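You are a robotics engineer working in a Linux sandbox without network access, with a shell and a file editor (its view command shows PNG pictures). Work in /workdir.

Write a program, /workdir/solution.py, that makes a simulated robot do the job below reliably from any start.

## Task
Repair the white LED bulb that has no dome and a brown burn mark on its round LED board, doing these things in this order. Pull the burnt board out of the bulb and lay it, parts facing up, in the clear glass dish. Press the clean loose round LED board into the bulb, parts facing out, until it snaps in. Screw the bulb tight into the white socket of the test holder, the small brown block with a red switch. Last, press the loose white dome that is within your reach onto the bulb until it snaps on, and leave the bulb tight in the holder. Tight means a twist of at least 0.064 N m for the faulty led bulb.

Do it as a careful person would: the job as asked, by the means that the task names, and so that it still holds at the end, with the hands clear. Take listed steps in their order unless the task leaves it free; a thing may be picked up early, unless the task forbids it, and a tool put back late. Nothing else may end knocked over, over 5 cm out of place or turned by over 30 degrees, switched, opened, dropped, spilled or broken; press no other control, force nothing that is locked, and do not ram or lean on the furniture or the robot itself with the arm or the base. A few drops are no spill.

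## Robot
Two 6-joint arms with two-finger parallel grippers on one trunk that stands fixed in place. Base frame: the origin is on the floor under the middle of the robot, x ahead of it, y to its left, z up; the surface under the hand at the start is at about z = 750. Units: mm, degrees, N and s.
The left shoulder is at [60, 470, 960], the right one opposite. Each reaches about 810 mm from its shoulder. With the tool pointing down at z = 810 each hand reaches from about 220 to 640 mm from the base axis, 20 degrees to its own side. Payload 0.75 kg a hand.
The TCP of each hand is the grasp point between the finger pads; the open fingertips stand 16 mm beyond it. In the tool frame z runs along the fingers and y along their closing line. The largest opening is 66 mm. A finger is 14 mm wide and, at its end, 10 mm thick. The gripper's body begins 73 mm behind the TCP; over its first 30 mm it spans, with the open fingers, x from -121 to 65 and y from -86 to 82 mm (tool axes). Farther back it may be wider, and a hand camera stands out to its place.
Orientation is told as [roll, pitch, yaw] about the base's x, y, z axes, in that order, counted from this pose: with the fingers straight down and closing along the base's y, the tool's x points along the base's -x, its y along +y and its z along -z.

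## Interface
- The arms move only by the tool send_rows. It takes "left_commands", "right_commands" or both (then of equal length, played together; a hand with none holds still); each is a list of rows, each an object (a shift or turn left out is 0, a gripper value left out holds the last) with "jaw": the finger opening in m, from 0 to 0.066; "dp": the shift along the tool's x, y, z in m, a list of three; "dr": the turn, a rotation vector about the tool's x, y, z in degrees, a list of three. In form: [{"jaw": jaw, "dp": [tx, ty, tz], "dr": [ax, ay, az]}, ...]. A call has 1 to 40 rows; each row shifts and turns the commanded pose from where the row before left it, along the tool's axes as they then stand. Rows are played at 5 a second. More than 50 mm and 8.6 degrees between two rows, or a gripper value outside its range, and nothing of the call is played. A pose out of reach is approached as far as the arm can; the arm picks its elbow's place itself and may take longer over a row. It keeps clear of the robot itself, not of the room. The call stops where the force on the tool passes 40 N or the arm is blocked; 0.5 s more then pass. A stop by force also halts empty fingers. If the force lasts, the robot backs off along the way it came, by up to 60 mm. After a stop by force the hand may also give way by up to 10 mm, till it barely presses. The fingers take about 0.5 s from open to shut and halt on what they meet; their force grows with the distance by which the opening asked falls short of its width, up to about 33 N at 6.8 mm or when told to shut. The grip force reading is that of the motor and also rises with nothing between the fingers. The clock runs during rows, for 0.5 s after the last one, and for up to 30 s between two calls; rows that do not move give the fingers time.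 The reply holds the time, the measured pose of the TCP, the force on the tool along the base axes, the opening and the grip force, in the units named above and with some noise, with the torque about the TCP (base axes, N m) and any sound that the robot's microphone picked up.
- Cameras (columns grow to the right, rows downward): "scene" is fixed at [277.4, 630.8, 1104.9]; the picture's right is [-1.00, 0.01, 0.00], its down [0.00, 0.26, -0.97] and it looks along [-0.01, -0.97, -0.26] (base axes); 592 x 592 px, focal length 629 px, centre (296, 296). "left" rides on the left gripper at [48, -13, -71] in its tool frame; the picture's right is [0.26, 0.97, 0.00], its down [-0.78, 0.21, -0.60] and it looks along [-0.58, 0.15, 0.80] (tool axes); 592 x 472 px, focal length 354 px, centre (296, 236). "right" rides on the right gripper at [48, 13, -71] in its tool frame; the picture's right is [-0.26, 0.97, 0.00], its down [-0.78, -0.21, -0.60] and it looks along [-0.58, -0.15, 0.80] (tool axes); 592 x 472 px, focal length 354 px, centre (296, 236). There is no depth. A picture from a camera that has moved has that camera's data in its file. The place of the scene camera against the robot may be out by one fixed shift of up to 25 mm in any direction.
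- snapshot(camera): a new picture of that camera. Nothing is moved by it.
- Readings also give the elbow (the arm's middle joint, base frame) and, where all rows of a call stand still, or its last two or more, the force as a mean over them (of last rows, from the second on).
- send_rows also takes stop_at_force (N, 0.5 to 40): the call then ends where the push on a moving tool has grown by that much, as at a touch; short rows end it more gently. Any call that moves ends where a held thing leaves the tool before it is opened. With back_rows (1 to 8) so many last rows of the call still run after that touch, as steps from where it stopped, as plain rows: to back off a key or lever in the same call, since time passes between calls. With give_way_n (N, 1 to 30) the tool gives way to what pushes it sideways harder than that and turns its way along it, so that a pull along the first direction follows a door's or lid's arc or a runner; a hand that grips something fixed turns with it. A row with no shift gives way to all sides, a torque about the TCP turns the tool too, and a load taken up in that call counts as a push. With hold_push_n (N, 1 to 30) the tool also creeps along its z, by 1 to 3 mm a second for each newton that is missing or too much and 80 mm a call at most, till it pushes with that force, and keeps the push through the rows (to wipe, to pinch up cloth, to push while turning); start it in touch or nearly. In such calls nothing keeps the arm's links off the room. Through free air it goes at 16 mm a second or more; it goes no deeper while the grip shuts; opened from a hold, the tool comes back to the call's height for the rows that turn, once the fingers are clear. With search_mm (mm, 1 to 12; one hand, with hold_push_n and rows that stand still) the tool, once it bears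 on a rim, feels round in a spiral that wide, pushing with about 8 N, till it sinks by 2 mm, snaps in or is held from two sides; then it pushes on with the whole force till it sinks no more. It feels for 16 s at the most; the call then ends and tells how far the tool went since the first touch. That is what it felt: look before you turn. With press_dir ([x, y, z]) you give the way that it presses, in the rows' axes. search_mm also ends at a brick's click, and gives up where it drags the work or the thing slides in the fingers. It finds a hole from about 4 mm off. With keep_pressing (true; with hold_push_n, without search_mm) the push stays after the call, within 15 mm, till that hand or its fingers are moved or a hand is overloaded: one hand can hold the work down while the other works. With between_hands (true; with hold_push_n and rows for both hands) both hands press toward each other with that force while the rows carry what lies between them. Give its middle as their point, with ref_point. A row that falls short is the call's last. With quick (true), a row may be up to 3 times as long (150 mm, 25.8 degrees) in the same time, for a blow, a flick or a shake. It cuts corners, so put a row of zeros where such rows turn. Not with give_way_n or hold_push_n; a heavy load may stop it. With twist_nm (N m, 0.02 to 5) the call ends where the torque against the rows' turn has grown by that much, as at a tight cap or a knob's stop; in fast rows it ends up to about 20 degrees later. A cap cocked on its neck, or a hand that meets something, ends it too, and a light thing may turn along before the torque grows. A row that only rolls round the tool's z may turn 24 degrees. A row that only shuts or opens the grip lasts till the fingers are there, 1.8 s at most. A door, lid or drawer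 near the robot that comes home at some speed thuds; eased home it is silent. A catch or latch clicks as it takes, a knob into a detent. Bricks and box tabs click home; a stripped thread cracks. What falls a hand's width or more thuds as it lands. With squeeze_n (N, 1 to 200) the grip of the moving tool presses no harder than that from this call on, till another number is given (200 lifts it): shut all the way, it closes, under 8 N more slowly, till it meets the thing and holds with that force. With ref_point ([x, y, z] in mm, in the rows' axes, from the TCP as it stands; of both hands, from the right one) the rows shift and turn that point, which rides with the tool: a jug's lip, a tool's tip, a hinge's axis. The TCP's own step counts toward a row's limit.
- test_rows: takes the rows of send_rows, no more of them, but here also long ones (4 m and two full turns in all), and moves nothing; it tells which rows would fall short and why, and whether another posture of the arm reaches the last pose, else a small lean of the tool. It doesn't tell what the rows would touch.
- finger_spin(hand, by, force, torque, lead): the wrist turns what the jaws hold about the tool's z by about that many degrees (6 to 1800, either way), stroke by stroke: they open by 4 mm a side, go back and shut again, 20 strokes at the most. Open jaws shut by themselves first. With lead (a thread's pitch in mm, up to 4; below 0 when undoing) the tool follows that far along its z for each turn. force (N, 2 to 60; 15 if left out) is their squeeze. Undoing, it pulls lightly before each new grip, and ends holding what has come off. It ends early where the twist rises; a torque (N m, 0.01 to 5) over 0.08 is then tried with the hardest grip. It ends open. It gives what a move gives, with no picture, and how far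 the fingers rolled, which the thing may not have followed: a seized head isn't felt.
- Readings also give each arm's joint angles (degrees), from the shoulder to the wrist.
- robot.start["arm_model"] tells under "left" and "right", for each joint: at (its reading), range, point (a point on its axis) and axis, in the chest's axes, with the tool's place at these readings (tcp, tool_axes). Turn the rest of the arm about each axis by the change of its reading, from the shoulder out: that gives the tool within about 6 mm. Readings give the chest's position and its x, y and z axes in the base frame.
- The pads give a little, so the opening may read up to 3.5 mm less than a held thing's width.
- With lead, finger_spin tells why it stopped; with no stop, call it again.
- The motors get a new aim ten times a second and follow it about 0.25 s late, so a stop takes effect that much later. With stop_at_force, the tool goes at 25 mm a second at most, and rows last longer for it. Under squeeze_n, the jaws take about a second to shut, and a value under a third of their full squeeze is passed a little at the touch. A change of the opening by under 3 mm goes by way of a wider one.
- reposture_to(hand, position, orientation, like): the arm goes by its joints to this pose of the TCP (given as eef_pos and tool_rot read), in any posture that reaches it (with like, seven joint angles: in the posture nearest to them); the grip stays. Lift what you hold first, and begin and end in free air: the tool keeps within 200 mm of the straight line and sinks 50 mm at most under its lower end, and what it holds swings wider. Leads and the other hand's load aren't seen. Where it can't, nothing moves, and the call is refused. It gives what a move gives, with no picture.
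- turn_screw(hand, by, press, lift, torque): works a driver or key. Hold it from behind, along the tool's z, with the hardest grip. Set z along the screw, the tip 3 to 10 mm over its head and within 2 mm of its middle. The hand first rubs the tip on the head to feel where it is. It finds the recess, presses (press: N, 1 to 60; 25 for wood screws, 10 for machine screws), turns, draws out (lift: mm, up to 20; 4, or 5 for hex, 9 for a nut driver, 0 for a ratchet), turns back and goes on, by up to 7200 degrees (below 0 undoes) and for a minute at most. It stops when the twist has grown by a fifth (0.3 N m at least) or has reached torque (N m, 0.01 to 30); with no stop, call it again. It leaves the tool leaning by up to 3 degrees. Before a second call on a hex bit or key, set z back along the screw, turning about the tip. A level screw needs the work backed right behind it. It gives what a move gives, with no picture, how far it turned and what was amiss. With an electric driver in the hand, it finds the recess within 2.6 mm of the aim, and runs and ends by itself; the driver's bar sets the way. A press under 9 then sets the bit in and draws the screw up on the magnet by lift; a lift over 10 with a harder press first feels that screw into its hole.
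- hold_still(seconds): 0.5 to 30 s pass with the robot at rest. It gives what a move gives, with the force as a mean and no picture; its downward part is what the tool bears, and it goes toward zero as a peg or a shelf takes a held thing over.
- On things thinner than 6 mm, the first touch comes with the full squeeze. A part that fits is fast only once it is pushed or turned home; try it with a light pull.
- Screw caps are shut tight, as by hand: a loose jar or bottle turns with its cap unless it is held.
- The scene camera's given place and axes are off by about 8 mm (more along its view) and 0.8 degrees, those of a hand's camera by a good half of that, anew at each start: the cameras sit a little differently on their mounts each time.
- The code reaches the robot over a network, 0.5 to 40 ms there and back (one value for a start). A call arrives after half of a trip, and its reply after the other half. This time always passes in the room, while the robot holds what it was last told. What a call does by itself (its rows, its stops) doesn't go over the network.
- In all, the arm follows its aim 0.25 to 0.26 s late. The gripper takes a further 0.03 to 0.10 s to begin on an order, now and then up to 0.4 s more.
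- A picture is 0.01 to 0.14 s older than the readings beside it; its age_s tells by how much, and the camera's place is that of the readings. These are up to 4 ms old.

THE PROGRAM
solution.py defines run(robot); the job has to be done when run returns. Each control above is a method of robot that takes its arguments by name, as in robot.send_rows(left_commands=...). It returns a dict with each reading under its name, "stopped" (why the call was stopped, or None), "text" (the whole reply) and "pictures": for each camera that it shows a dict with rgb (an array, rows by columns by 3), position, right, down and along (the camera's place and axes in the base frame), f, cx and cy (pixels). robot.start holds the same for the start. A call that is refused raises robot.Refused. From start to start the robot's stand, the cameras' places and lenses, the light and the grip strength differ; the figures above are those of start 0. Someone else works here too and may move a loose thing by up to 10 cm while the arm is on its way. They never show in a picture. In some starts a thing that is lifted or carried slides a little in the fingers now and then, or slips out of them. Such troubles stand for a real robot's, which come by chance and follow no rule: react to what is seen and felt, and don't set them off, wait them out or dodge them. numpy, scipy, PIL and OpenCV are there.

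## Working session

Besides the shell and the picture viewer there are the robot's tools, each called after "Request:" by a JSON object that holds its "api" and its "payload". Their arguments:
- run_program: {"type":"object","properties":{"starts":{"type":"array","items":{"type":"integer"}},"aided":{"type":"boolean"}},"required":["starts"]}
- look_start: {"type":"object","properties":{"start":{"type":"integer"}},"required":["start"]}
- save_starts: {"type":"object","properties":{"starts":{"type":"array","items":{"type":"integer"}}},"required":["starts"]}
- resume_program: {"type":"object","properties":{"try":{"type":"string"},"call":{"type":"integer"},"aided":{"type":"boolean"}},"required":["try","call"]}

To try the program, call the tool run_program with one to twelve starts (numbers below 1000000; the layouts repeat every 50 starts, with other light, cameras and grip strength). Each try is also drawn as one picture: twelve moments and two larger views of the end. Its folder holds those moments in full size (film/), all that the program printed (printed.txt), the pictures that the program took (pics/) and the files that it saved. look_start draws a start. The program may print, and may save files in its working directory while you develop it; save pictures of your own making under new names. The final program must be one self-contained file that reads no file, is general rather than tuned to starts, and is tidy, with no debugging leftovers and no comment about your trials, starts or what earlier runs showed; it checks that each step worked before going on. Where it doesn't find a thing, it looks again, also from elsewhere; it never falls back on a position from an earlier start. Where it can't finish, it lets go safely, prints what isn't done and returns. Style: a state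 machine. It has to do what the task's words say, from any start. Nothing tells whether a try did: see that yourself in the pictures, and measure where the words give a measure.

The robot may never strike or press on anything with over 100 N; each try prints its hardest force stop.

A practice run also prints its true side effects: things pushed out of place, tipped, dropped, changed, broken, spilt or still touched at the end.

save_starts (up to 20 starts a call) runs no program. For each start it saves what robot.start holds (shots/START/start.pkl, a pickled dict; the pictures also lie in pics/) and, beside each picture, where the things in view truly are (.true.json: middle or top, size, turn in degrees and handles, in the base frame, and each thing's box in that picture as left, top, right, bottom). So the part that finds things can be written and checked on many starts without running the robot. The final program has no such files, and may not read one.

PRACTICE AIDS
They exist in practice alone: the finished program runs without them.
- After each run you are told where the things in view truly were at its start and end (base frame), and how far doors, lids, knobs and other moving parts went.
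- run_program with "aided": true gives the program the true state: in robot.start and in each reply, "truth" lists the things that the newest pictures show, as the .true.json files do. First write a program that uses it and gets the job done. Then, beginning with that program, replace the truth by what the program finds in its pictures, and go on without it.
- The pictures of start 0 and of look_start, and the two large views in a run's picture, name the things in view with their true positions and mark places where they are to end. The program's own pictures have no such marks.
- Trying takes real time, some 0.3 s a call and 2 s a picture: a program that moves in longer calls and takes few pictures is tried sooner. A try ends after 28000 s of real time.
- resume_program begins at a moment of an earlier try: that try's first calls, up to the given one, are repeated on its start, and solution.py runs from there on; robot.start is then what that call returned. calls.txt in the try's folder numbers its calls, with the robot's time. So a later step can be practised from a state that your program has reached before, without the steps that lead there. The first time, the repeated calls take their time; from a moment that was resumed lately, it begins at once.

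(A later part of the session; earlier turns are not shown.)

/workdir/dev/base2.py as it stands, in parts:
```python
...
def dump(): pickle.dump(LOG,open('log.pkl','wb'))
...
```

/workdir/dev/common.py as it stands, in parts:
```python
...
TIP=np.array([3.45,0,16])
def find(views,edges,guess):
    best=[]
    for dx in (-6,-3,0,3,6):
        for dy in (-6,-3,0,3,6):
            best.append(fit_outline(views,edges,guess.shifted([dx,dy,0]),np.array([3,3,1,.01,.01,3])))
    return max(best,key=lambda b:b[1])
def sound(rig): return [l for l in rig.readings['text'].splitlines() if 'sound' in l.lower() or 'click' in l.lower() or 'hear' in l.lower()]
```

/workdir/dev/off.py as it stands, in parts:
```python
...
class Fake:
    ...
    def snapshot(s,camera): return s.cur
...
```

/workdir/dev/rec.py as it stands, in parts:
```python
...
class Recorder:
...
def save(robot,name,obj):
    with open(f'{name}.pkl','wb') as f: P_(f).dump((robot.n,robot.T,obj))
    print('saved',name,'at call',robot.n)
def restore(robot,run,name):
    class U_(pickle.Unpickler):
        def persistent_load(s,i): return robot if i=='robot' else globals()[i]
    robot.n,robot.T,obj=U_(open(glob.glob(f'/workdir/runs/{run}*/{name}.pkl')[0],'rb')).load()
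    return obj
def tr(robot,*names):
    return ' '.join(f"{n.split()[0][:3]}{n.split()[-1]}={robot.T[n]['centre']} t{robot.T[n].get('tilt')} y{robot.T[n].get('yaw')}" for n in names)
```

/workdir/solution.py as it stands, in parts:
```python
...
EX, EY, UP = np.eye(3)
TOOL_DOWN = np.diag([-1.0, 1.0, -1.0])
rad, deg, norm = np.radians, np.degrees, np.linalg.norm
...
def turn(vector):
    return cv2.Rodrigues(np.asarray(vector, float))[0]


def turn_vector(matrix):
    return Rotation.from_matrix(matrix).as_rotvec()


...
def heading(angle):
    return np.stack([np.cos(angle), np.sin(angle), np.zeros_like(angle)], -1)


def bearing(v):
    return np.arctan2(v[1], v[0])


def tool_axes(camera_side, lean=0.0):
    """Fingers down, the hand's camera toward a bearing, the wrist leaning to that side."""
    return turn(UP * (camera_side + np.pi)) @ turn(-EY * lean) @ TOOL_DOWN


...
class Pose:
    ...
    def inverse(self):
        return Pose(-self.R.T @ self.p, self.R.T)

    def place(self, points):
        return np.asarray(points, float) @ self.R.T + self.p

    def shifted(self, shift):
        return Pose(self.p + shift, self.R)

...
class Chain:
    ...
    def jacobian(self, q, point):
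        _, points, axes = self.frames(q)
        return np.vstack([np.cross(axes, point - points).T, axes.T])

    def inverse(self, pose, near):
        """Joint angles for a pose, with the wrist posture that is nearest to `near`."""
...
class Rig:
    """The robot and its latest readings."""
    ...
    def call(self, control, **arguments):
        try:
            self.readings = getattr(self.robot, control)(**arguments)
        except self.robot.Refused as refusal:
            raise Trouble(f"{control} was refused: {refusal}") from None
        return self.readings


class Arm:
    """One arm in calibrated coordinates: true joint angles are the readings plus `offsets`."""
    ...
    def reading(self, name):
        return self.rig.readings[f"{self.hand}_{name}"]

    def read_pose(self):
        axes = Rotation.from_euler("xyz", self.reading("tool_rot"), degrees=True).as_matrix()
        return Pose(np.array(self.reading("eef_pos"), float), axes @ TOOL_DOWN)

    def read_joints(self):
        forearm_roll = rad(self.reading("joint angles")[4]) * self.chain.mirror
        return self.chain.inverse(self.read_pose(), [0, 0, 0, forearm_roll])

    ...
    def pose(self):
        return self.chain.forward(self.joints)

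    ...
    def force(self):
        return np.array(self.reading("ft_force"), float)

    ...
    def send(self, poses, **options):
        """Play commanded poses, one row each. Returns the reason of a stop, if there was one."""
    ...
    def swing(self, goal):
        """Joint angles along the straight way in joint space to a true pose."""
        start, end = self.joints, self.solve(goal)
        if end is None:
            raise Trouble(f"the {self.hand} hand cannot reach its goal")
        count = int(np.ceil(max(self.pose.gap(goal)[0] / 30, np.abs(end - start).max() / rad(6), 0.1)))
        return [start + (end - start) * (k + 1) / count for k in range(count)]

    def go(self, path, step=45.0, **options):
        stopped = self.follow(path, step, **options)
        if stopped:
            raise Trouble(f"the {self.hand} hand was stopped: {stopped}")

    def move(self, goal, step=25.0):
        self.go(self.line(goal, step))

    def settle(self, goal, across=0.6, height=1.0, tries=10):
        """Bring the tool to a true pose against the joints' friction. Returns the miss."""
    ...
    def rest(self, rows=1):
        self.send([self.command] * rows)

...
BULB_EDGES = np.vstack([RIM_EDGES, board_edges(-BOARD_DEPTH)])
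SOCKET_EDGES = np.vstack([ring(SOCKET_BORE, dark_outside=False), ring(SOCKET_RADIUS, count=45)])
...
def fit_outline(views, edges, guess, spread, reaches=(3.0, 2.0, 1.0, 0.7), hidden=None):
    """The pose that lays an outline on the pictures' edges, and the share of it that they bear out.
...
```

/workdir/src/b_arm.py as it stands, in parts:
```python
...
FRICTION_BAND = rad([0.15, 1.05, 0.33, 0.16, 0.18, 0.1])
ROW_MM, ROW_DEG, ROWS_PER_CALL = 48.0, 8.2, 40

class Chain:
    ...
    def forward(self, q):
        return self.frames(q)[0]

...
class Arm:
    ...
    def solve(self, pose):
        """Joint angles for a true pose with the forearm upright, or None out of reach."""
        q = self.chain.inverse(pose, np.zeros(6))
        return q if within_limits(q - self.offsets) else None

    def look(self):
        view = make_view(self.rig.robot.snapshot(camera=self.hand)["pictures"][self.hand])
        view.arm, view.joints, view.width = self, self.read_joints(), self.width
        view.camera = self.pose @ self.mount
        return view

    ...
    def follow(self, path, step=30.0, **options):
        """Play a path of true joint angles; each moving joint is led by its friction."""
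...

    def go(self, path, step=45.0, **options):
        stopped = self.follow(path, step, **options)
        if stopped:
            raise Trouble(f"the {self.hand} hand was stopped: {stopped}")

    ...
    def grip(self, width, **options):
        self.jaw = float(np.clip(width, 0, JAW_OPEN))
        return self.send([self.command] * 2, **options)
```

Request:
{"api": "resume_program", "payload": {"try": "013_start0", "call": 171, "aided": true}}

```text
start 0: the program crashed; ended at 189 s after 15 calls; force stops 0; side effects: none; picture: runs/014_start0/film.png
truly, at the start (base frame, mm): faulty led bulb middle [320.0, -50.0, 786.0], turned -90.0 degrees; faulty led board middle [320.0, -50.0, 827.0], turned -90.0 degrees; glass dish middle [320.0, -250.0, 763.0], turned -90.0 degrees; bulb test holder middle [497.0, 120.0, 775.0], turned -90.0 degrees; bulb diffuser middle [310.0, 70.0, 768.0], turned -90.0 degrees; black crocodile clip middle [473.0, -139.0, 754.0], turned 176.0 degrees; new led board middle [300.0, -150.0, 757.0], turned -90.0 degrees; green hook clip lead middle [571.0, -250.0, 752.0]; green hook clip middle [489.0, -95.0, 753.0], turned 99.0 degrees; yellow hook clip lead middle [575.0, -247.0, 752.0]; bulb test switch middle [496.0, 86.0, 778.0], turned to -12.0 degrees (shut -12.0, open 12.0); red hook clip middle [515.0, -104.0, 753.0], turned 103.0 degrees; yellow hook clip middle [501.0, -93.0, 753.0], turned 96.0 degrees; red hook clip lead middle [584.0, -249.0, 752.0]; black tester clip middle [546.0, -390.0, 755.0], turned -56.0 degrees; black crocodile clip lead middle [591.0, -233.0, 753.0]
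truly, at the end (base frame, mm): faulty led bulb middle [321.0, -57.0, 786.0], turned -91.0 degrees; faulty led board middle [329.0, -249.0, 761.0], turned -89.0 degrees; glass dish middle [320.0, -250.0, 763.0], turned -90.0 degrees; bulb test holder middle [497.0, 120.0, 775.0], turned -90.0 degrees; new led board middle [321.0, -57.0, 827.0], turned -94.0 degrees; bulb diffuser middle [309.0, 72.0, 768.0], turned -90.0 degrees; green hook clip middle [489.0, -95.0, 753.0], turned 99.0 degrees; black crocodile clip middle [473.0, -139.0, 754.0], turned 176.0 degrees; yellow hook clip middle [501.0, -93.0, 753.0], turned 96.0 degrees; usb lead socket middle [527.0, -76.0, 754.0], turned 95.0 degrees; bulb test switch middle [496.0, 86.0, 778.0], turned to -12.0 degrees (shut -12.0, open 12.0); red hook clip middle [515.0, -104.0, 753.0], turned 103.0 degrees; red lead plug middle [537.0, -105.0, 754.0], turned 104.0 degrees; hot air hose middle [636.0, -91.0, 765.0]; green hook clip lead middle [571.0, -250.0, 752.0]; usb lead socket lead middle [598.0, -220.0, 752.0]
truly, parts that move: bulb test switch turns from -12 (shut) to 12 (open) degrees: -12 at the start, -12 to -12 on the way, -12 at the end
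0 [-1.4 -0.7  4.6] [-10.1 -13.7   1.7] []
1 [-1. -1.  3.] [ -9.2 -10.2   3. ] []
2 [-0.9 -1.1  1.7] [-10.3 -11.6   4.9] []
3 [-0.1 -1.2 -0.4] [ -9.4 -12.5   3.7] []
4 [ 0.3 -0.8 -1.1] [ -7.8 -13.2   5.3] ['heard: snap']
[]
[320.6 -62.1 822.8] 0.825 newboard=[321.0, -58.0, 827.0] t1 y-94.0 faubulb=[321.0, -57.0, 786.0] t1 y-91.0
Traceback (most recent call last):
  File "solution.py", line 673, in run
    L.go(L.swing(Pose(S.p+UP*110,Rs))); L.move(Pose(S.p+UP*50,Rs)); L.rest(); v=L.look(); S,s=find([v],SOCKET_EDGES,S); print(S.p,s)
                                        ~~~~~~^^^^^^^^^^^^^^^^^^^^
  File "solution.py", line 297, in move
    self.go(self.line(goal, step))
            ~~~~~~~~~^^^^^^^^^^^^
  File "solution.py", line 280, in line
    raise Trouble(f"the {self.hand} hand cannot reach its goal")
<run_path>.Trouble: the left hand cannot reach its goal
```

```bash
cd /workdir && grep -E "^#|heard|left_eef|left_joint a|reach|left_tool" runs/014_start0/replies.txt | paste -sd' ' | sed 's/#/\n#/g' | tail -5| cut -c1-400
```

```text
#182 send_rows {'right_commands': 17} left_eef_pos: [325.0, -48.8, 784.9] left_tool_rot: [4.0, -66.3, -65.4] left_joint angles: [63.8, 45.4, 0.0, 105.9, 4.3, -37.6, -4.1] 
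#183 send_rows {'left_commands': 2} left_eef_pos: [323.5, -46.0, 777.2] left_tool_rot: [3.8, -64.9, -65.1] left_joint angles: [63.8, 45.9, 0.0, 105.9, 4.3, -36.7, -4.1] 
#184 send_rows {'left_commands': 7} left_eef_pos: [306.0, -12.5, 802.4] left_tool_rot: [4.3, -65.0, -65.5] left_joint angles: [64.1, 38.4, 0.0, 116.4, 4.6, -40.0, -4.2] 
#185 send_rows {'left_commands': 4} left_eef_pos: [320.6, -27.5, 903.5] left_tool_rot: [3.9, -65.1, -65.3] left_joint angles: [63.1, 24.3, 0.0, 113.2, 5.1, -22.6, -5.7] 
#186 send_rows {'left_commands': 19} left_eef_pos: [380.8, -35.8, 886.1] left_tool_rot: [17.8, -52.0, -80.9] left_joint angles: [57.2, 30.1, 0.0, 98.3, -25.3, -2.8, 10.9] left hand out of reach, approached as far as the arm can: row 4 (row 4: the arm can't take that pose from this posture; short by 13.0 mm and 4.0 degrees)
```

```bash
cd /workdir && cat > t.py <<'EOF'
import sys; sys.path.insert(0,'dev')
from off import *
for run in ('008_start0','008_start2','008_start4'):
    f=Fake(run); rig=Rig(f); A={h:Arm(rig,h) for h in('left','right')}; X={h:[] for h in A}
    for n,k,r in f.log:
        if n!='send_rows': continue
        rig.readings=r
        for h,a in A.items():
            for row in k.get(h+'_commands',[]):
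                a.command=a.command@Pose(np.array(row['dp'])*1000,turn(rad(row['dr'])))
            if h+'_commands' not in k: continue
            q=a.read_joints(); qc=a.chain.inverse(a.command,q); J=a.chain.jacobian(q,a.read_pose().p); J[:3]/=1000
            X[h].append(np.r_[qc-q,J.T@np.r_[a.force,a.reading('moment')]])
    for h in A:
        x=np.array(X[h]); out=[]
        for j in range(6):
            c=np.polyfit(x[:,j],x[:,6+j],1); res=x[:,6+j]-np.polyval(c,x[:,j]); out.append(f"k{-c[0]:6.1f} r{deg(res.std()/abs(c[0])):.2f} m{deg(x[:,j].mean()):5.2f} t{x[:,6+j].std():.2f}")
        print(h,' | '.join(out))
EOF
python3 t.py
cat > dev/e12.py <<'EOF'
def jr(a,q):
    m=a.chain.mirror; q=deg(q); return [q[0]*m,q[1],0,q[2],q[3]*m,q[4],q[5]*m]
def rep(a,pose):
    q=a.chain.inverse(pose,np.zeros(6)); t=a.rig.readings['clock']
    r=a.rig.call('reposture_to',hand=a.hand,position=pose.p.tolist(),orientation=Rotation.from_matrix(pose.R@TOOL_DOWN).as_euler('xyz',degrees=True).tolist(),like=jr(a,q))
    a.command=pose
    print(r['clock']-t,a.read_pose().p-pose.p,deg(a.read_joints()-q).round(2)*10,[l for l in r['text'].splitlines() if not l.startswith(('left_','right_','chest','clock'))])
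def run(robot):
    robot=Recorder(robot)
    rig,L,R,table,views=restore(robot,'010_start0','cal')
    print(L.reading('joint angles'),jr(L,L.read_joints()))
    c=L.command; print(L.read_pose().p-c.p); rep(L,c); rep(L,c)
    rep(L,Pose(np.array([320,10,900.]),tool_axes(rad(118),rad(66)))); rep(L,L.command); L.rest(); print(L.read_pose().p-L.command.p)
    rep(L,Pose(np.array([320,10,830.]),tool_axes(rad(118),rad(66))));rep(L,L.command)
    rep(L,Pose(np.array([320,10,900.]),tool_axes(rad(118),rad(66))))
    rep(L,Pose(np.array([480,140,900.]),tool_axes(rad(70),0))); L.rest(); print(L.read_pose().p-L.command.p)
    rep(L,Pose(np.array([480,140,900.]),tool_axes(rad(0),0)))
    print(robot.test_rows(left_commands=[dict(dp=[0,0,0.05])]*2)['text'])
    r=robot.test_rows(left_commands=[dict(dp=[0,0,-0.1]),dict(dp=[0,0,-0.3])]); print(r)
    try: rep(L,Pose(np.array([700,140,900.]),tool_axes(rad(0),0)))
    except Trouble as e: print(e)
EOF
cat src/[a-d]_*.py dev/rec.py dev/common.py dev/e12.py > solution.py
```

```text
left k  53.7 r0.85 m-0.17 t0.82 | k -18.1 r2.48 m 0.27 t0.85 | k 379.0 r0.29 m-0.16 t4.03 | k  24.9 r0.79 m 0.33 t0.39 | k -97.3 r1.40 m-0.10 t2.50 | k  -1.9 r1.45 m-0.34 t0.05
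right k  62.5 r1.04 m-0.03 t1.17 | k -31.2 r1.16 m-0.19 t0.83 | k 439.5 r0.29 m 0.07 t5.01 | k  43.4 r0.50 m 0.24 t0.48 | k-109.5 r1.65 m-0.16 t3.21 | k   0.9 r4.27 m-0.09 t0.07
left k  33.3 r1.88 m-0.07 t1.10 | k -36.7 r0.92 m 0.05 t0.86 | k 456.9 r0.37 m-0.21 t5.09 | k  49.0 r0.44 m-0.03 t0.50 | k 113.9 r1.56 m-0.05 t3.21 | k  -0.0 r65.40 m-0.02 t0.05
right k  72.5 r0.73 m 0.06 t0.97 | k -14.1 r3.94 m-0.09 t0.99 | k 520.9 r0.31 m 0.16 t4.06 | k  20.0 r1.00 m-0.29 t0.38 | k  11.4 r12.88 m-0.22 t2.57 | k   1.8 r1.85 m 0.17 t0.06
left k 136.5 r0.38 m 0.03 t0.99 | k -34.1 r1.09 m-0.09 t0.83 | k 562.2 r0.22 m 0.01 t4.73 | k  40.8 r0.49 m 0.03 t0.49 | k -30.8 r5.48 m-0.22 t2.95 | k  -1.7 r2.11 m 0.09 t0.06
right k  51.0 r1.15 m 0.04 t1.05 | k -17.1 r2.07 m-0.12 t0.70 | k 416.4 r0.20 m 0.09 t4.66 | k  18.4 r1.08 m-0.16 t0.37 | k-105.8 r1.67 m-0.17 t3.16 | k   0.8 r4.41 m 0.06 t0.06
```

Request:
{"api": "resume_program", "payload": {"try": "010_start0", "call": 63}}

```text
start 0: the program ran to its end; ended at 91 s after 14 calls; force stops 0; side effects: none; picture: runs/015_start0/film.png
truly, at the start (base frame, mm): faulty led bulb middle [320.0, -50.0, 786.0], turned -90.0 degrees; faulty led board middle [320.0, -50.0, 827.0], turned -90.0 degrees; glass dish middle [320.0, -250.0, 763.0], turned -90.0 degrees; bulb test holder middle [497.0, 120.0, 775.0], turned -90.0 degrees; bulb diffuser middle [310.0, 70.0, 768.0], turned -90.0 degrees; black crocodile clip middle [473.0, -139.0, 754.0], turned 176.0 degrees; new led board middle [300.0, -150.0, 757.0], turned -90.0 degrees; green hook clip lead middle [571.0, -250.0, 752.0]; green hook clip middle [489.0, -95.0, 753.0], turned 99.0 degrees; yellow hook clip lead middle [575.0, -247.0, 752.0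]; bulb test switch middle [496.0, 86.0, 778.0], turned to -12.0 degrees (shut -12.0, open 12.0); red hook clip middle [515.0, -104.0, 753.0], turned 103.0 degrees; yellow hook clip middle [501.0, -93.0, 753.0], turned 96.0 degrees; red hook clip lead middle [584.0, -249.0, 752.0]; black tester clip middle [546.0, -390.0, 755.0], turned -56.0 degrees; black crocodile clip lead middle [591.0, -233.0, 753.0]
truly, at the end (base frame, mm): faulty led bulb middle [320.0, -50.0, 786.0], turned -90.0 degrees; faulty led board middle [320.0, -50.0, 827.0], turned -90.0 degrees; glass dish middle [320.0, -250.0, 763.0], turned -90.0 degrees; bulb test holder middle [497.0, 120.0, 775.0], turned -90.0 degrees; bulb test switch middle [496.0, 86.0, 778.0], turned to -12.0 degrees (shut -12.0, open 12.0); hot air wand middle [574.0, 160.0, 780.0], turned 90.0 degrees; bulb test holder cord middle [491.0, 229.0, 767.0]; bulb test holder plug middle [515.0, 302.0, 781.0], turned 0.0 degrees; bulb diffuser middle [310.0, 70.0, 768.0], turned -90.0 degrees; usb lead socket middle [527.0, -76.0, 754.0], turned 95.0 degrees; yellow hook clip middle [501.0, -93.0, 753.0], turned 96.0 degrees; green hook clip middle [489.0, -95.0, 753.0], turned 99.0 degrees; red lead plug middle [537.0, -105.0, 754.0], turned 104.0 degrees; red hook clip middle [515.0, -104.0, 753.0], turned 103.0 degrees; hot air hose middle [636.0, -91.0, 765.0]; black crocodile clip middle [473.0, -139.0, 754.0], turned 176.0 degrees
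truly, parts that move: bulb test switch turns from -12 (shut) to 12 (open) degrees: -12 at the start, -12 to -12 on the way, -12 at the end
[21.7, -22.6, 0.0, 124.0, 0.5, 77.8, 21.7] [np.float64(21.754357491128435), np.float64(-11.450549651174676), 0, np.float64(112.81589766632919), np.float64(0.5312014752925273), np.float64(77.7804900612606), np.float64(21.74160493922771)]
[ 1.5 -0.5 -1.7]
1.0 [-0.6  0.8 -1.6] [ 2.9  1.   2.4 -1.8 -0.4  1.1] []
0.8000000000000114 [-0.7  0.6 -1.6] [ 2.4  1.   2.4 -1.8 -0.4  0.5] []
2.799999999999997 [-1.8  4.1 -7.5] [ 0.3  2.3  6.3 -0.7  4.4 -0.2] []
0.7000000000000028 [-1.1  4.1 -7.3] [-0.3  2.7  6.  -8.   3.5  5.1] []
[-1.   3.9 -7.2]
0.8999999999999915 [-3.6  4.2 -6.3] [-0.5  0.4  7.1  2.8  6.5 -3. ] []
0.7000000000000028 [-3.5  4.  -6.8] [-0.5  1.9  6.7  2.7  4.4 -2.8] []
1.0 [ -1.6   1.8 -20.5] [ 0.7 23.2 -0.5  6.4 -1.9 -4. ] []
2.9000000000000057 [-3.2  1.4 -7.3] [-1.7  3.7  7.6  1.9 -1.2 -2.1] []
[-3.1  1.4 -7.2]
1.5999999999999943 [-2.9  1.5 -7.3] [-0.   4.1  6.8 -1.7 -0.7 -1.7] []
every row is in reach
{'stopped': None, 'text': 'left hand would fall short: row 2 (row 2: the arm is stretched; short by 255.0 mm and 0.0 degrees; no clear posture reaches the last pose from here)', 'left hand would fall short': 'row 2 (row 2: the arm is stretched; short by 255.0 mm and 0.0 degrees; no clear posture reaches the last pose from here)', 'pictures': {}}
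reposture_to was refused: it found no way there; nothing moved
```

```bash
cd /workdir && cat > dev/e13.py <<'EOF'
def run(robot):
    robot=Recorder(robot)
    rig,L,R,table,views=restore(robot,'010_start0','cal')
    np.set_printoptions(precision=2)
    R.jaw=0; log=[]
    for p,side,lean in (([380,-130],-72,25),([380,-130],-150,0),([390,-30],-170,30)):
        Rm=tool_axes(rad(side),rad(lean)); g=Pose(np.r_[p,table+1+5*np.sin(rad(lean))]-Rm@TIP,Rm)
        R.go(R.swing(g.shifted(UP*110))); R.move(g.shifted(UP*10)); R.move(g,3); R.settle(g)
        for k in range(8):
            R.send([R.command.shifted(-UP*2.5)]*2); q=R.read_joints(); e=R.chain.inverse(R.command,q)-q
            J=R.chain.jacobian(R.joints,R.pose.place(TIP))[:3]/1000
            log.append((e,J,R.force,R.reading('mean force') if 'right_mean force' in rig.readings else None))
            print(deg(e),R.force.round(1),(R.pose.place(TIP)-g.place(TIP)).round(1),R.reading('moment'))
        print('Jz',J[2]); R.move(g.shifted(UP*110))
    pickle.dump(log,open('k.pkl','wb'))
EOF
cat src/[a-d]_*.py dev/rec.py dev/common.py dev/e13.py > solution.py
```

```text
(no output)
```

Request:
{"api": "resume_program", "payload": {"try": "010_start0", "call": 63}}

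```text
start 0: the program ran to its end; ended at 132 s after 48 calls; force stops 0; side effects: bulb board was dropped, not set down; picture: runs/016_start0/film.png
truly, at the start (base frame, mm): faulty led bulb middle [320.0, -50.0, 786.0], turned -90.0 degrees; faulty led board middle [320.0, -50.0, 827.0], turned -90.0 degrees; glass dish middle [320.0, -250.0, 763.0], turned -90.0 degrees; bulb test holder middle [497.0, 120.0, 775.0], turned -90.0 degrees; bulb diffuser middle [310.0, 70.0, 768.0], turned -90.0 degrees; black crocodile clip middle [473.0, -139.0, 754.0], turned 176.0 degrees; new led board middle [300.0, -150.0, 757.0], turned -90.0 degrees; green hook clip lead middle [571.0, -250.0, 752.0]; green hook clip middle [489.0, -95.0, 753.0], turned 99.0 degrees; yellow hook clip lead middle [575.0, -247.0, 752.0]; bulb test switch middle [496.0, 86.0, 778.0], turned to -12.0 degrees (shut -12.0, open 12.0); red hook clip middle [515.0, -104.0, 753.0], turned 103.0 degrees; yellow hook clip middle [501.0, -93.0, 753.0], turned 96.0 degrees; red hook clip lead middle [584.0, -249.0, 752.0]; black tester clip middle [546.0, -390.0, 755.0], turned -56.0 degrees; black crocodile clip lead middle [591.0, -233.0, 753.0]
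truly, at the end (base frame, mm): faulty led bulb middle [239.0, -69.0, 770.0], turned 172.0 degrees; faulty led board middle [238.0, -30.0, 779.0], turned 172.0 degrees; bulb test holder middle [497.0, 120.0, 775.0], turned -90.0 degrees; bulb diffuser middle [310.0, 70.0, 768.0], turned -90.0 degrees; green hook clip middle [489.0, -95.0, 753.0], turned 99.0 degrees; yellow hook clip middle [501.0, -93.0, 753.0], turned 96.0 degrees; bulb test switch middle [496.0, 86.0, 778.0], turned to -12.0 degrees (shut -12.0, open 12.0); black crocodile clip middle [473.0, -139.0, 754.0], turned 176.0 degrees; new led board middle [300.0, -150.0, 757.0], turned -90.0 degrees; usb lead socket middle [527.0, -76.0, 754.0], turned 95.0 degrees; red hook clip middle [515.0, -104.0, 753.0], turned 103.0 degrees; red lead plug middle [537.0, -105.0, 754.0], turned 104.0 degrees; hot air wand middle [574.0, 160.0, 780.0], turned 90.0 degrees; hot air hose middle [636.0, -91.0, 765.0]; bulb test holder cord middle [491.0, 229.0, 767.0]; usb lead socket lead middle [598.0, -220.0, 752.0]
truly, parts that move: bulb test switch turns from -12 (shut) to 12 (open) degrees: -12 at the start, -12 to -12 on the way, -12 at the end
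[ 0.22 -1.03  0.22  0.07 -0.09 -0.22] [12.   8.4 -5.7] [-0.   0.  -0.5] [-0.11, 0.21, 0.16]
[ 0.24 -0.69  0.16  0.22 -0.1  -0.07] [ 2.6  0.4 -4. ] [ 0.8  0.1 -0.6] [0.08, -0.2, -0.21]
[ 0.22 -0.33  0.13  0.46 -0.34 -0.22] [ 1.4  0.8 -0.6] [ 0.7  0.2 -0.5] [-0.05, 0.04, 0.01]
[ 0.19 -0.01  0.19  0.74 -0.6  -0.44] [-3.3 -3.9  2.2] [ 0.8  0.6 -0.4] [-0.11, 0.23, 0.23]
[ 0.17  0.34  0.18  0.38 -0.36 -0.24] [-3.5 -4.4  3.6] [2.4 2.4 0.2] [-0.1, 0.23, 0.21]
[ 0.13  0.58  0.17  0.32 -0.29 -0.24] [-5.8 -5.2  5.6] [ 3.   3.3 -0.3] [-0.06, 0.21, 0.2]
[ 0.15  0.73  0.14  0.22 -0.3  -0.02] [-2.7 -3.9  8.4] [ 3.3  3.7 -1.6] [-0.11, 0.23, 0.18]
[ 0.14  1.05  0.13  0.46 -0.48 -0.25] [-1.8 -5.6 11.4] [ 3.6  3.9 -1.7] [-0.21, 0.33, 0.25]
Jz [ 0.   -0.46 -0.24  0.06  0.01 -0.  ]
[ 0.14 -0.66 -0.21  0.31 -0.09 -0.15] [ 8.3  8.  -3.8] [-0.2  0.7 -0.9] [-0.17, 0.27, 0.0]
[ 0.15 -0.31 -0.31  0.31 -0.02 -0.14] [ 4.1  3.5 -1.7] [ 0.3  1.3 -1. ] [-0.16, 0.27, -0.06]
[ 0.12 -0.08 -0.18  0.4  -0.19 -0.23] [ 1.9  2.9 -0.2] [ 1.1  2.1 -1.1] [-0.21, 0.28, -0.02]
[ 0.13  0.17 -0.09  0.4  -0.21 -0.22] [ 0.1 -1.3  3.2] [ 2.1  3.1 -1.1] [-0.17, 0.27, -0.02]
[ 0.14  0.52 -0.21  0.36 -0.22 -0.18] [ 0.7 -0.9  5. ] [ 2.3  3.5 -1.3] [-0.26, 0.32, -0.01]
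[ 0.14  0.82 -0.21  0.36 -0.53 -0.19] [-7.  -9.   8.2] [ 2.3  3.5 -1.3] [-0.11, 0.17, -0.01]
[ 0.1   1.09 -0.14  0.5  -0.9  -0.33] [-8.8 -9.3 11.4] [ 2.5  3.5 -1.3] [-0.33, 0.38, -0.04]
[ 0.11  1.38 -0.12  0.51 -1.2  -0.34] [-5.5 -6.1 16. ] [ 2.6  3.5 -1.4] [-0.44, 0.53, -0.02]
Jz [ 0.   -0.47 -0.23  0.   -0.    0.  ]
[ 0.33 -0.4  -0.52  0.14 -0.55  0.06] [-4.6 -9.2 -0.2] [0.3 0.9 0.6] [0.02, 0.05, -0.03]
[ 0.3  -0.06 -0.51  0.08 -0.42  0.22] [-5.4 -9.5  1.3] [0.5 2.8 1.4] [-0.24, 0.05, -0.15]
[ 0.28  0.2  -0.41 -0.09 -0.6   0.48] [ -5.4 -12.5   4. ] [0.9 3.6 1.7] [-0.28, 0.1, -0.21]
[ 0.29  0.49 -0.2  -0.25 -0.66  0.64] [ -7.5 -15.1   6.5] [1.8 5.5 2.9] [-0.26, 0.06, -0.19]
[ 0.29  0.63 -0.26 -0.19 -0.5   0.63] [ -6.3 -11.6   7.2] [1.9 6.2 1.5] [-0.27, 0.1, -0.2]
[ 0.31  0.55 -0.19 -0.04 -0.37  0.52] [-4.4 -8.8  6.5] [ 2.4  6.7 -1.2] [-0.32, 0.07, -0.22]
[ 0.27  0.77 -0.22 -0.04 -0.53  0.56] [ -7.  -11.1   9.3] [ 2.5  6.9 -1.8] [-0.34, 0.1, -0.19]
[ 0.22  1.01 -0.22  0.11 -0.71  0.33] [ -8.6 -16.   14.1] [ 2.8  7.4 -1.8] [-0.39, 0.1, -0.22]
Jz [ 0.   -0.55 -0.3  -0.06 -0.02  0.  ]
```

```bash
cd /workdir && python3 - <<'EOF'
s=open('src/b_arm.py').read()
s=s.replace('''    def go(self, path''','''    def reposture(self, q):
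        """Go by the joints to true joint angles; the commanded pose is then known exactly."""
        aim = q - self.offsets + self.bias
        self.command = self.chain.forward(aim)
        angles = Rotation.from_matrix(self.command.R @ TOOL_DOWN).as_euler("xyz", degrees=True)
        like = np.insert(deg(aim) * np.where([1, 0, 0, 1, 0, 1], self.chain.mirror, 1), 2, 0.0)
        self.rig.call("reposture_to", hand=self.hand, position=self.command.p.tolist(),
                      orientation=angles.tolist(), like=like.tolist())

    def go(self, path''')
s=s.replace("ROW_MM, ROW_DEG","STIFFNESS = np.array([43.0, 265.0, 227.0, 10.4, 37.0, 10.4]) * 1000\nROW_MM, ROW_DEG",1)
open('src/b_arm.py','w').write(s)
EOF
cat > dev/e11.py <<'EOF'
def run(robot):
    robot=Recorder(robot)
    rig,L,R,table,B,H=restore(robot,'013_start0','above')
    robot.n=182; rig.readings=robot.start
    B=Pose(np.array([320.6,-62.1,822.8]),turn(UP*rad(-4)))
    L.bias=rad([0,.2,.4,0,.2,0.]); L.reposture(L.joints-rad([0,.3,0,0,0,0])); p=L.pose
    L.grip(66); print(L.pose.p-p.p); L.move(L.pose.shifted(heading(rad(118))*40+UP*25),8); L.move(L.pose.shifted(UP*100))
    S=Pose(np.array([498.9,144.3,table+50]))
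    Rs=tool_axes(rad(70),0)
    L.reposture(L.solve(Pose(S.p+UP*110,Rs))); L.move(Pose(S.p+UP*50,Rs)); L.rest(); v=L.look(); S,s=find([v],SOCKET_EDGES,S); print(S.p,s)
    L.move(Pose(S.p+UP*90,Rs))
    Rb=tool_axes(rad(100),0)
    L.go(L.swing(Pose(B.p+UP*55,Rb))); L.rest(); v=L.look(); B,s=find([v],BULB_EDGES,B); print(B.p,s,tr(robot,'faulty led bulb'))
    print(L.settle(Pose(B.p+UP*24,Rb))); L.move(Pose(B.p+UP*4,Rb),3); print(L.settle(Pose(B.p+UP*4,Rb))); L.grip(0); print(L.width,sound(rig))
    def inhand(P):
        v=L.look(); Q,s=fit_outline([v],BULB_EDGES,L.pose@P,np.array([2,2,2,4,4,4])); H=L.pose.inverse()@Q
        print('in hand',(P.inverse()@H).p,deg(turn_vector((P.inverse()@H).R)),round(s,2),tr(robot,'faulty led bulb')); return H
    H=inhand(L.pose.inverse()@B)
    L.move(L.pose.shifted(UP*75),12); H=inhand(H)
    yaw=turn(UP*rad(-30))@Pose(B.p,B.R).R; yaw=turn(UP*bearing(yaw[:,0]))
    def at(h): return Pose(S.p+UP*(73+h),yaw)@H.inverse()
    L.move(at(25),20); print(L.settle(at(6))); H=inhand(H); robot.snapshot(camera='scene')
    save(robot,'over',(rig,L,R,table,S,H,yaw))
    for k in range(16):
        L.follow([L.chain.inverse(at(3-2*k),L.joints)]); print(k,(L.pose@H).p-S.p-UP*73,L.force,sound(rig))
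        if (L.pose@H).p[2]-S.p[2]-73>3-2*k+6: break
    inhand(H); robot.snapshot(camera='scene')
    save(robot,'in',(rig,L,R,table,S,H,yaw))
EOF
cat src/[a-d]_*.py dev/rec.py dev/common.py dev/e11.py > solution.py
```

```text
(no output)
```

Request:
{"api": "resume_program", "payload": {"try": "014_start0", "call": 182, "aided": true}}

```text
start 0: the program crashed; ended at 218 s after 35 calls; force stops 0; side effects: bulb is still touched; picture: runs/017_start0/film.png
truly, at the start (base frame, mm): faulty led bulb middle [320.0, -50.0, 786.0], turned -90.0 degrees; faulty led board middle [320.0, -50.0, 827.0], turned -90.0 degrees; glass dish middle [320.0, -250.0, 763.0], turned -90.0 degrees; bulb test holder middle [497.0, 120.0, 775.0], turned -90.0 degrees; bulb diffuser middle [310.0, 70.0, 768.0], turned -90.0 degrees; black crocodile clip middle [473.0, -139.0, 754.0], turned 176.0 degrees; new led board middle [300.0, -150.0, 757.0], turned -90.0 degrees; green hook clip lead middle [571.0, -250.0, 752.0]; green hook clip middle [489.0, -95.0, 753.0], turned 99.0 degrees; yellow hook clip lead middle [575.0, -247.0, 752.0]; bulb test switch middle [496.0, 86.0, 778.0], turned to -12.0 degrees (shut -12.0, open 12.0); red hook clip middle [515.0, -104.0, 753.0], turned 103.0 degrees; yellow hook clip middle [501.0, -93.0, 753.0], turned 96.0 degrees; red hook clip lead middle [584.0, -249.0, 752.0]; black tester clip middle [546.0, -390.0, 755.0], turned -56.0 degrees; black crocodile clip lead middle [591.0, -233.0, 753.0]
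truly, at the end (base frame, mm): faulty led bulb middle [320.0, -57.0, 786.0], turned -91.0 degrees; faulty led board middle [329.0, -249.0, 761.0], turned -89.0 degrees; glass dish middle [320.0, -250.0, 763.0], turned -90.0 degrees; bulb test holder middle [497.0, 120.0, 775.0], turned -90.0 degrees; new led board middle [319.0, -58.0, 827.0], turned -94.0 degrees; bulb diffuser middle [305.0, 76.0, 768.0], turned -90.0 degrees; black crocodile clip middle [473.0, -139.0, 754.0], turned 176.0 degrees; green hook clip middle [489.0, -95.0, 753.0], turned 99.0 degrees; yellow hook clip middle [501.0, -93.0, 753.0], turned 96.0 degrees; red hook clip middle [515.0, -104.0, 753.0], turned 103.0 degrees; usb lead socket middle [527.0, -76.0, 754.0], turned 95.0 degrees; bulb test switch middle [496.0, 86.0, 778.0], turned to -12.0 degrees (shut -12.0, open 12.0); red lead plug middle [537.0, -105.0, 754.0], turned 104.0 degrees; hot air hose middle [636.0, -91.0, 765.0]; green hook clip lead middle [571.0, -250.0, 752.0]; yellow hook clip lead middle [575.0, -247.0, 752.0]
truly, parts that move: bulb test switch turns from -12 (shut) to 12 (open) degrees: -12 at the start, -12 to -12 on the way, -12 at the end
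[-0.4 -0.2  0.1]
[499.3 145.  799.8] 0.8
[321.  -61.3 823.4] 0.9571428571428572 faubulb=[321.0, -57.0, 786.0] t0 y-91.0
[ 1.  -1.5  3.8]
[0.9 0.  3.6]
56.7 []
in hand [-1.7 -0.6 -0.1] [ 1.  -0.9 -0.4] 0.83 faubulb=[320.0, -57.0, 786.0] t2 y-91.0
Traceback (most recent call last):
  File "solution.py", line 689, in run
    L.move(L.pose.shifted(UP*75),12); H=inhand(H)
    ~~~~~~^^^^^^^^^^^^^^^^^^^^^^^^^^
  File "solution.py", line 307, in move
    self.go(self.line(goal, step))
            ~~~~~~~~~^^^^^^^^^^^^
  File "solution.py", line 281, in line
    raise Trouble(f"the {self.hand} hand cannot reach its goal")
<run_path>.Trouble: the left hand cannot reach its goal
```

```bash
cd /workdir && grep -E "^#|heard|left_eef|left_joint a|reach" runs/017_start0/replies.txt | paste -sd' ' | sed 's/#/\n#/g' | tail -27| sed -n '1,8p;24,27p' | cut -c1-300
cat > dev/e11.py <<'EOF'
def run(robot):
    robot=Recorder(robot)
    rig,L,R,table,B,H=restore(robot,'013_start0','above')
    robot.n=217; rig.readings=robot.start
    B=Pose(np.array([321.,-61.3,823.4]),turn(UP*rad(-4))); S=Pose(np.array([499.3,145,799.8]))
    L.jaw=0; L.bias=rad([0,.2,.4,0,.2,0.]); L.reposture(L.joints-rad([0,.3,0,0,0,0]))
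    def inhand(P):
        v=L.look(); Q,s=fit_outline([v],BULB_EDGES,L.pose@P,np.array([2,2,2,4,4,4])); H=L.pose.inverse()@Q
        print('in hand',(P.inverse()@H).p,deg(turn_vector((P.inverse()@H).R)),round(s,2),tr(robot,'faulty led bulb')); return H
    H=inhand(L.pose.inverse()@B)
    L.move(L.pose.shifted([0,40,30]),12); L.move(L.pose.shifted([0,30,45]),12); H=inhand(H)
    yaw=turn(UP*rad(-10))@Pose(B.p,B.R).R; yaw=turn(UP*bearing(yaw[:,0]))
    def at(h): return Pose(S.p+UP*(73+h),yaw)@H.inverse()
    L.move(at(25),20); print(L.settle(at(6))); H=inhand(H); robot.snapshot(camera='scene')
    save(robot,'over',(rig,L,R,table,S,H,yaw))
    for k in range(16):
        L.follow([L.chain.inverse(at(3-2*k),L.joints)]); print(k,(L.pose@H).p-S.p-UP*73,L.force,sound(rig))
        if (L.pose@H).p[2]-S.p[2]-73>3-2*k+6: break
    inhand(H); robot.snapshot(camera='scene')
    save(robot,'in',(rig,L,R,table,S,H,yaw))
    for k in range(4):
        r=rig.call('finger_spin',hand='left',by=360,lead=3.6,torque=0.075)
        print([l for l in r['text'].splitlines() if not l.startswith(('right_','chest','left_el','left_mean'))]); L.look(); print(tr(robot,'faulty led bulb','bulb test holder'))
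EOF
cat src/[a-d]_*.py dev/rec.py dev/common.py dev/e11.py > solution.py
```

```text
#191 send_rows {'left_commands': 3} left_eef_pos: [492.1, 158.0, 870.5] left_joint angles: [35.6, 45.4, 0.0, 56.0, 0.7, 83.4, -75.8] 
#192 send_rows {'left_commands': 11} left_eef_pos: [320.8, -48.9, 859.8] left_joint angles: [63.1, 64.7, 0.0, 20.6, 0.7, 99.0, -18.7] 
#193 send_rows {'left_commands': 1} left_eef_pos: [320.7, -49.1, 859.5] left_joint angles: [63.1, 64.8, 0.0, 20.4, 0.7, 99.1, -18.6] 
#194 snapshot {'camera': 'left'} 
#195 send_rows {'left_commands': 1} left_eef_pos: [320.3, -46.3, 825.4] left_joint angles: [63.0, 63.8, 0.0, 29.0, 0.8, 92.1, -18.5] 
#196 send_rows {'left_commands': 1} left_eef_pos: [321.5, -45.8, 825.5] left_joint angles: [62.9, 63.5, 0.0, 29.5, 0.5, 91.6, -18.5] 
#197 send_rows {'left_commands': 1} left_eef_pos: [323.0, -51.2, 834.3] left_joint angles: [62.9, 62.7, 0.0, 29.4, 0.8, 90.7, -18.7] 
#198 send_rows {'left_commands': 1} left_eef_pos: [322.9, -49.4, 835.5] left_joint angles: [62.9, 62.4, 0.0, 29.9, 0.6, 90.9, -18.7] 
#214 send_rows {'left_commands': 1} left_eef_pos: [326.0, -54.7, 833.7] left_joint angles: [62.9, 61.5, 0.0, 31.8, 0.5, 87.7, -18.8] 
#215 send_rows {'left_commands': 1} left_eef_pos: [323.3, -52.7, 826.5] left_joint angles: [63.0, 61.9, 0.0, 32.5, 0.9, 87.6, -18.4] 
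#216 send_rows {'left_commands': 2} left_eef_pos: [322.6, -52.5, 825.1] left_joint angles: [63.0, 62.1, 0.0, 32.3, 1.0, 87.7, -18.4] 
#217 snapshot {'camera': 'left'}
```

Request:
{"api": "resume_program", "payload": {"try": "017_start0", "call": 216, "aided": true}}

```text
start 0: the program ran to its end; ended at 273 s after 36 calls; force stops 0; side effects: none; picture: runs/018_start0/film.png
truly, at the start (base frame, mm): faulty led bulb middle [320.0, -50.0, 786.0], turned -90.0 degrees; faulty led board middle [320.0, -50.0, 827.0], turned -90.0 degrees; glass dish middle [320.0, -250.0, 763.0], turned -90.0 degrees; bulb test holder middle [497.0, 120.0, 775.0], turned -90.0 degrees; bulb diffuser middle [310.0, 70.0, 768.0], turned -90.0 degrees; black crocodile clip middle [473.0, -139.0, 754.0], turned 176.0 degrees; new led board middle [300.0, -150.0, 757.0], turned -90.0 degrees; green hook clip lead middle [571.0, -250.0, 752.0]; green hook clip middle [489.0, -95.0, 753.0], turned 99.0 degrees; yellow hook clip lead middle [575.0, -247.0, 752.0]; bulb test switch middle [496.0, 86.0, 778.0], turned to -12.0 degrees (shut -12.0, open 12.0); red hook clip middle [515.0, -104.0, 753.0], turned 103.0 degrees; yellow hook clip middle [501.0, -93.0, 753.0], turned 96.0 degrees; red hook clip lead middle [584.0, -249.0, 752.0]; black tester clip middle [546.0, -390.0, 755.0], turned -56.0 degrees; black crocodile clip lead middle [591.0, -233.0, 753.0]
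truly, at the end (base frame, mm): faulty led bulb middle [403.0, 201.0, 770.0], turned 136.0 degrees; faulty led board middle [329.0, -249.0, 761.0], turned -89.0 degrees; glass dish middle [320.0, -250.0, 763.0], turned -90.0 degrees; bulb test holder middle [497.0, 120.0, 775.0], turned -90.0 degrees; bulb test switch middle [496.0, 86.0, 778.0], turned to -12.0 degrees (shut -12.0, open 12.0); hot air wand middle [574.0, 160.0, 780.0], turned 90.0 degrees; bulb test holder cord middle [491.0, 229.0, 767.0]; new led board middle [429.0, 231.0, 779.0], turned 136.0 degrees; bulb diffuser middle [305.0, 76.0, 768.0], turned -90.0 degrees; usb lead socket middle [527.0, -76.0, 754.0], turned 95.0 degrees; yellow hook clip middle [501.0, -93.0, 753.0], turned 96.0 degrees; green hook clip middle [489.0, -95.0, 753.0], turned 99.0 degrees; red lead plug middle [537.0, -105.0, 754.0], turned 104.0 degrees; red hook clip middle [515.0, -104.0, 753.0], turned 103.0 degrees; hot air hose middle [636.0, -91.0, 765.0]; black crocodile clip middle [473.0, -139.0, 754.0], turned 176.0 degrees
truly, parts that move: bulb test switch turns from -12 (shut) to 12 (open) degrees: -12 at the start, -12 to -12 on the way, -12 at the end
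91.0
in hand [ 0.1 -0.9 -1.6] [-13.3  -4.1   0.6] 0.53 faubulb=[313.0, 16.0, 820.0] t18 y-91.0
[0.9 0.4 3.3]
in hand [0. 0. 1.] [-1.2  4.3 -1.4] 0.54 faubulb=[496.0, 144.0, 843.0] t9 y-100.0
saved over at call 235
0 [ 0.1 -1.2  1.7] [ 24.9 -19.6  -1.5] []
1 [ 0.4 -0.8 -0.2] [ 23.8 -20.3  -1.6] []
2 [ 0.1 -0.6 -0.7] [ 23.  -19.4   0.1] []
3 [ 1.  -0.6 -1. ] [ 20.8 -17.7   0.1] []
4 [ 0.9 -1.2 -1.9] [ 20.7 -18.1  -0.4] []
5 [ 0.9 -0.7 -4.2] [ 11.9 -10.1   9.2] []
6 [ 1.  -0.7 -4.1] [-7.5  6.5  6.3] []
7 [ 1.  -0.7 -4.1] [-2.6  2.6  9.2] []
in hand [0.  0.  0.2] [-0.6  0.5 -0.2] 0.51 faubulb=[501.0, 144.0, 835.0] t11 y-100.0
saved in at call 245
['clock: 264.5', 'left_eef_pos: [500.5, 142.6, 911.7]', 'left_tool_rot: [-13.4, 8.4, -143.8]', 'left_ft_force: [12.7, -11.9, -0.1]', 'left_moment: [0.18, 0.3, 0.04]', 'left_width: 65.9', 'left_grip_force: 0.1', 'left_joint angles: [40.6, 59.7, 0.0, 21.9, -11.7, 109.3, -105.1]', 'stopped: the force on the tool changed by as much as was asked; the commanded pose is now the measured one', 'fingers rolled: 8.0', 'strokes: 1']
faubulb=[403.0, 201.0, 770.0] t76 y136.0 bulholder=[497.0, 120.0, 775.0] t0 y-90.0
['clock: 269.3', 'left_eef_pos: [500.1, 144.0, 911.4]', 'left_tool_rot: [-13.0, 8.2, -143.8]', 'left_ft_force: [18.2, -16.3, 2.1]', 'left_moment: [0.18, 0.27, 0.08]', 'left_width: 0.0', 'left_grip_force: 19.5', 'left_joint angles: [40.4, 57.8, 0.0, 25.6, -11.3, 107.2, -104.8]', 'fingers rolled: 0.0', 'strokes: 0', 'stopped: the jaws are shut, and hold nothing']
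faubulb=[403.0, 201.0, 770.0] t76 y136.0 bulholder=[497.0, 120.0, 775.0] t0 y-90.0
['clock: 271.4', 'left_eef_pos: [500.1, 144.1, 911.6]', 'left_tool_rot: [-13.0, 8.2, -143.8]', 'left_ft_force: [17.4, -14.5, 1.2]', 'left_moment: [0.12, 0.26, 0.02]', 'left_width: 0.0', 'left_grip_force: 20.4', 'left_joint angles: [40.4, 57.7, 0.0, 25.7, -11.3, 107.2, -104.8]', 'fingers rolled: 0.0', 'strokes: 0', 'stopped: the jaws are shut, and hold nothing']
faubulb=[403.0, 201.0, 770.0] t76 y136.0 bulholder=[497.0, 120.0, 775.0] t0 y-90.0
['clock: 273.4', 'left_eef_pos: [500.1, 144.1, 911.8]', 'left_tool_rot: [-13.0, 8.2, -143.8]', 'left_ft_force: [15.0, -12.9, 1.3]', 'left_moment: [0.1, 0.21, 0.04]', 'left_width: 0.0', 'left_grip_force: 19.7', 'left_joint angles: [40.4, 57.7, 0.0, 25.7, -11.3, 107.2, -104.8]', 'fingers rolled: 0.0', 'strokes: 0', 'stopped: the jaws are shut, and hold nothing']
faubulb=[403.0, 201.0, 770.0] t76 y136.0 bulholder=[497.0, 120.0, 775.0] t0 y-90.0
```

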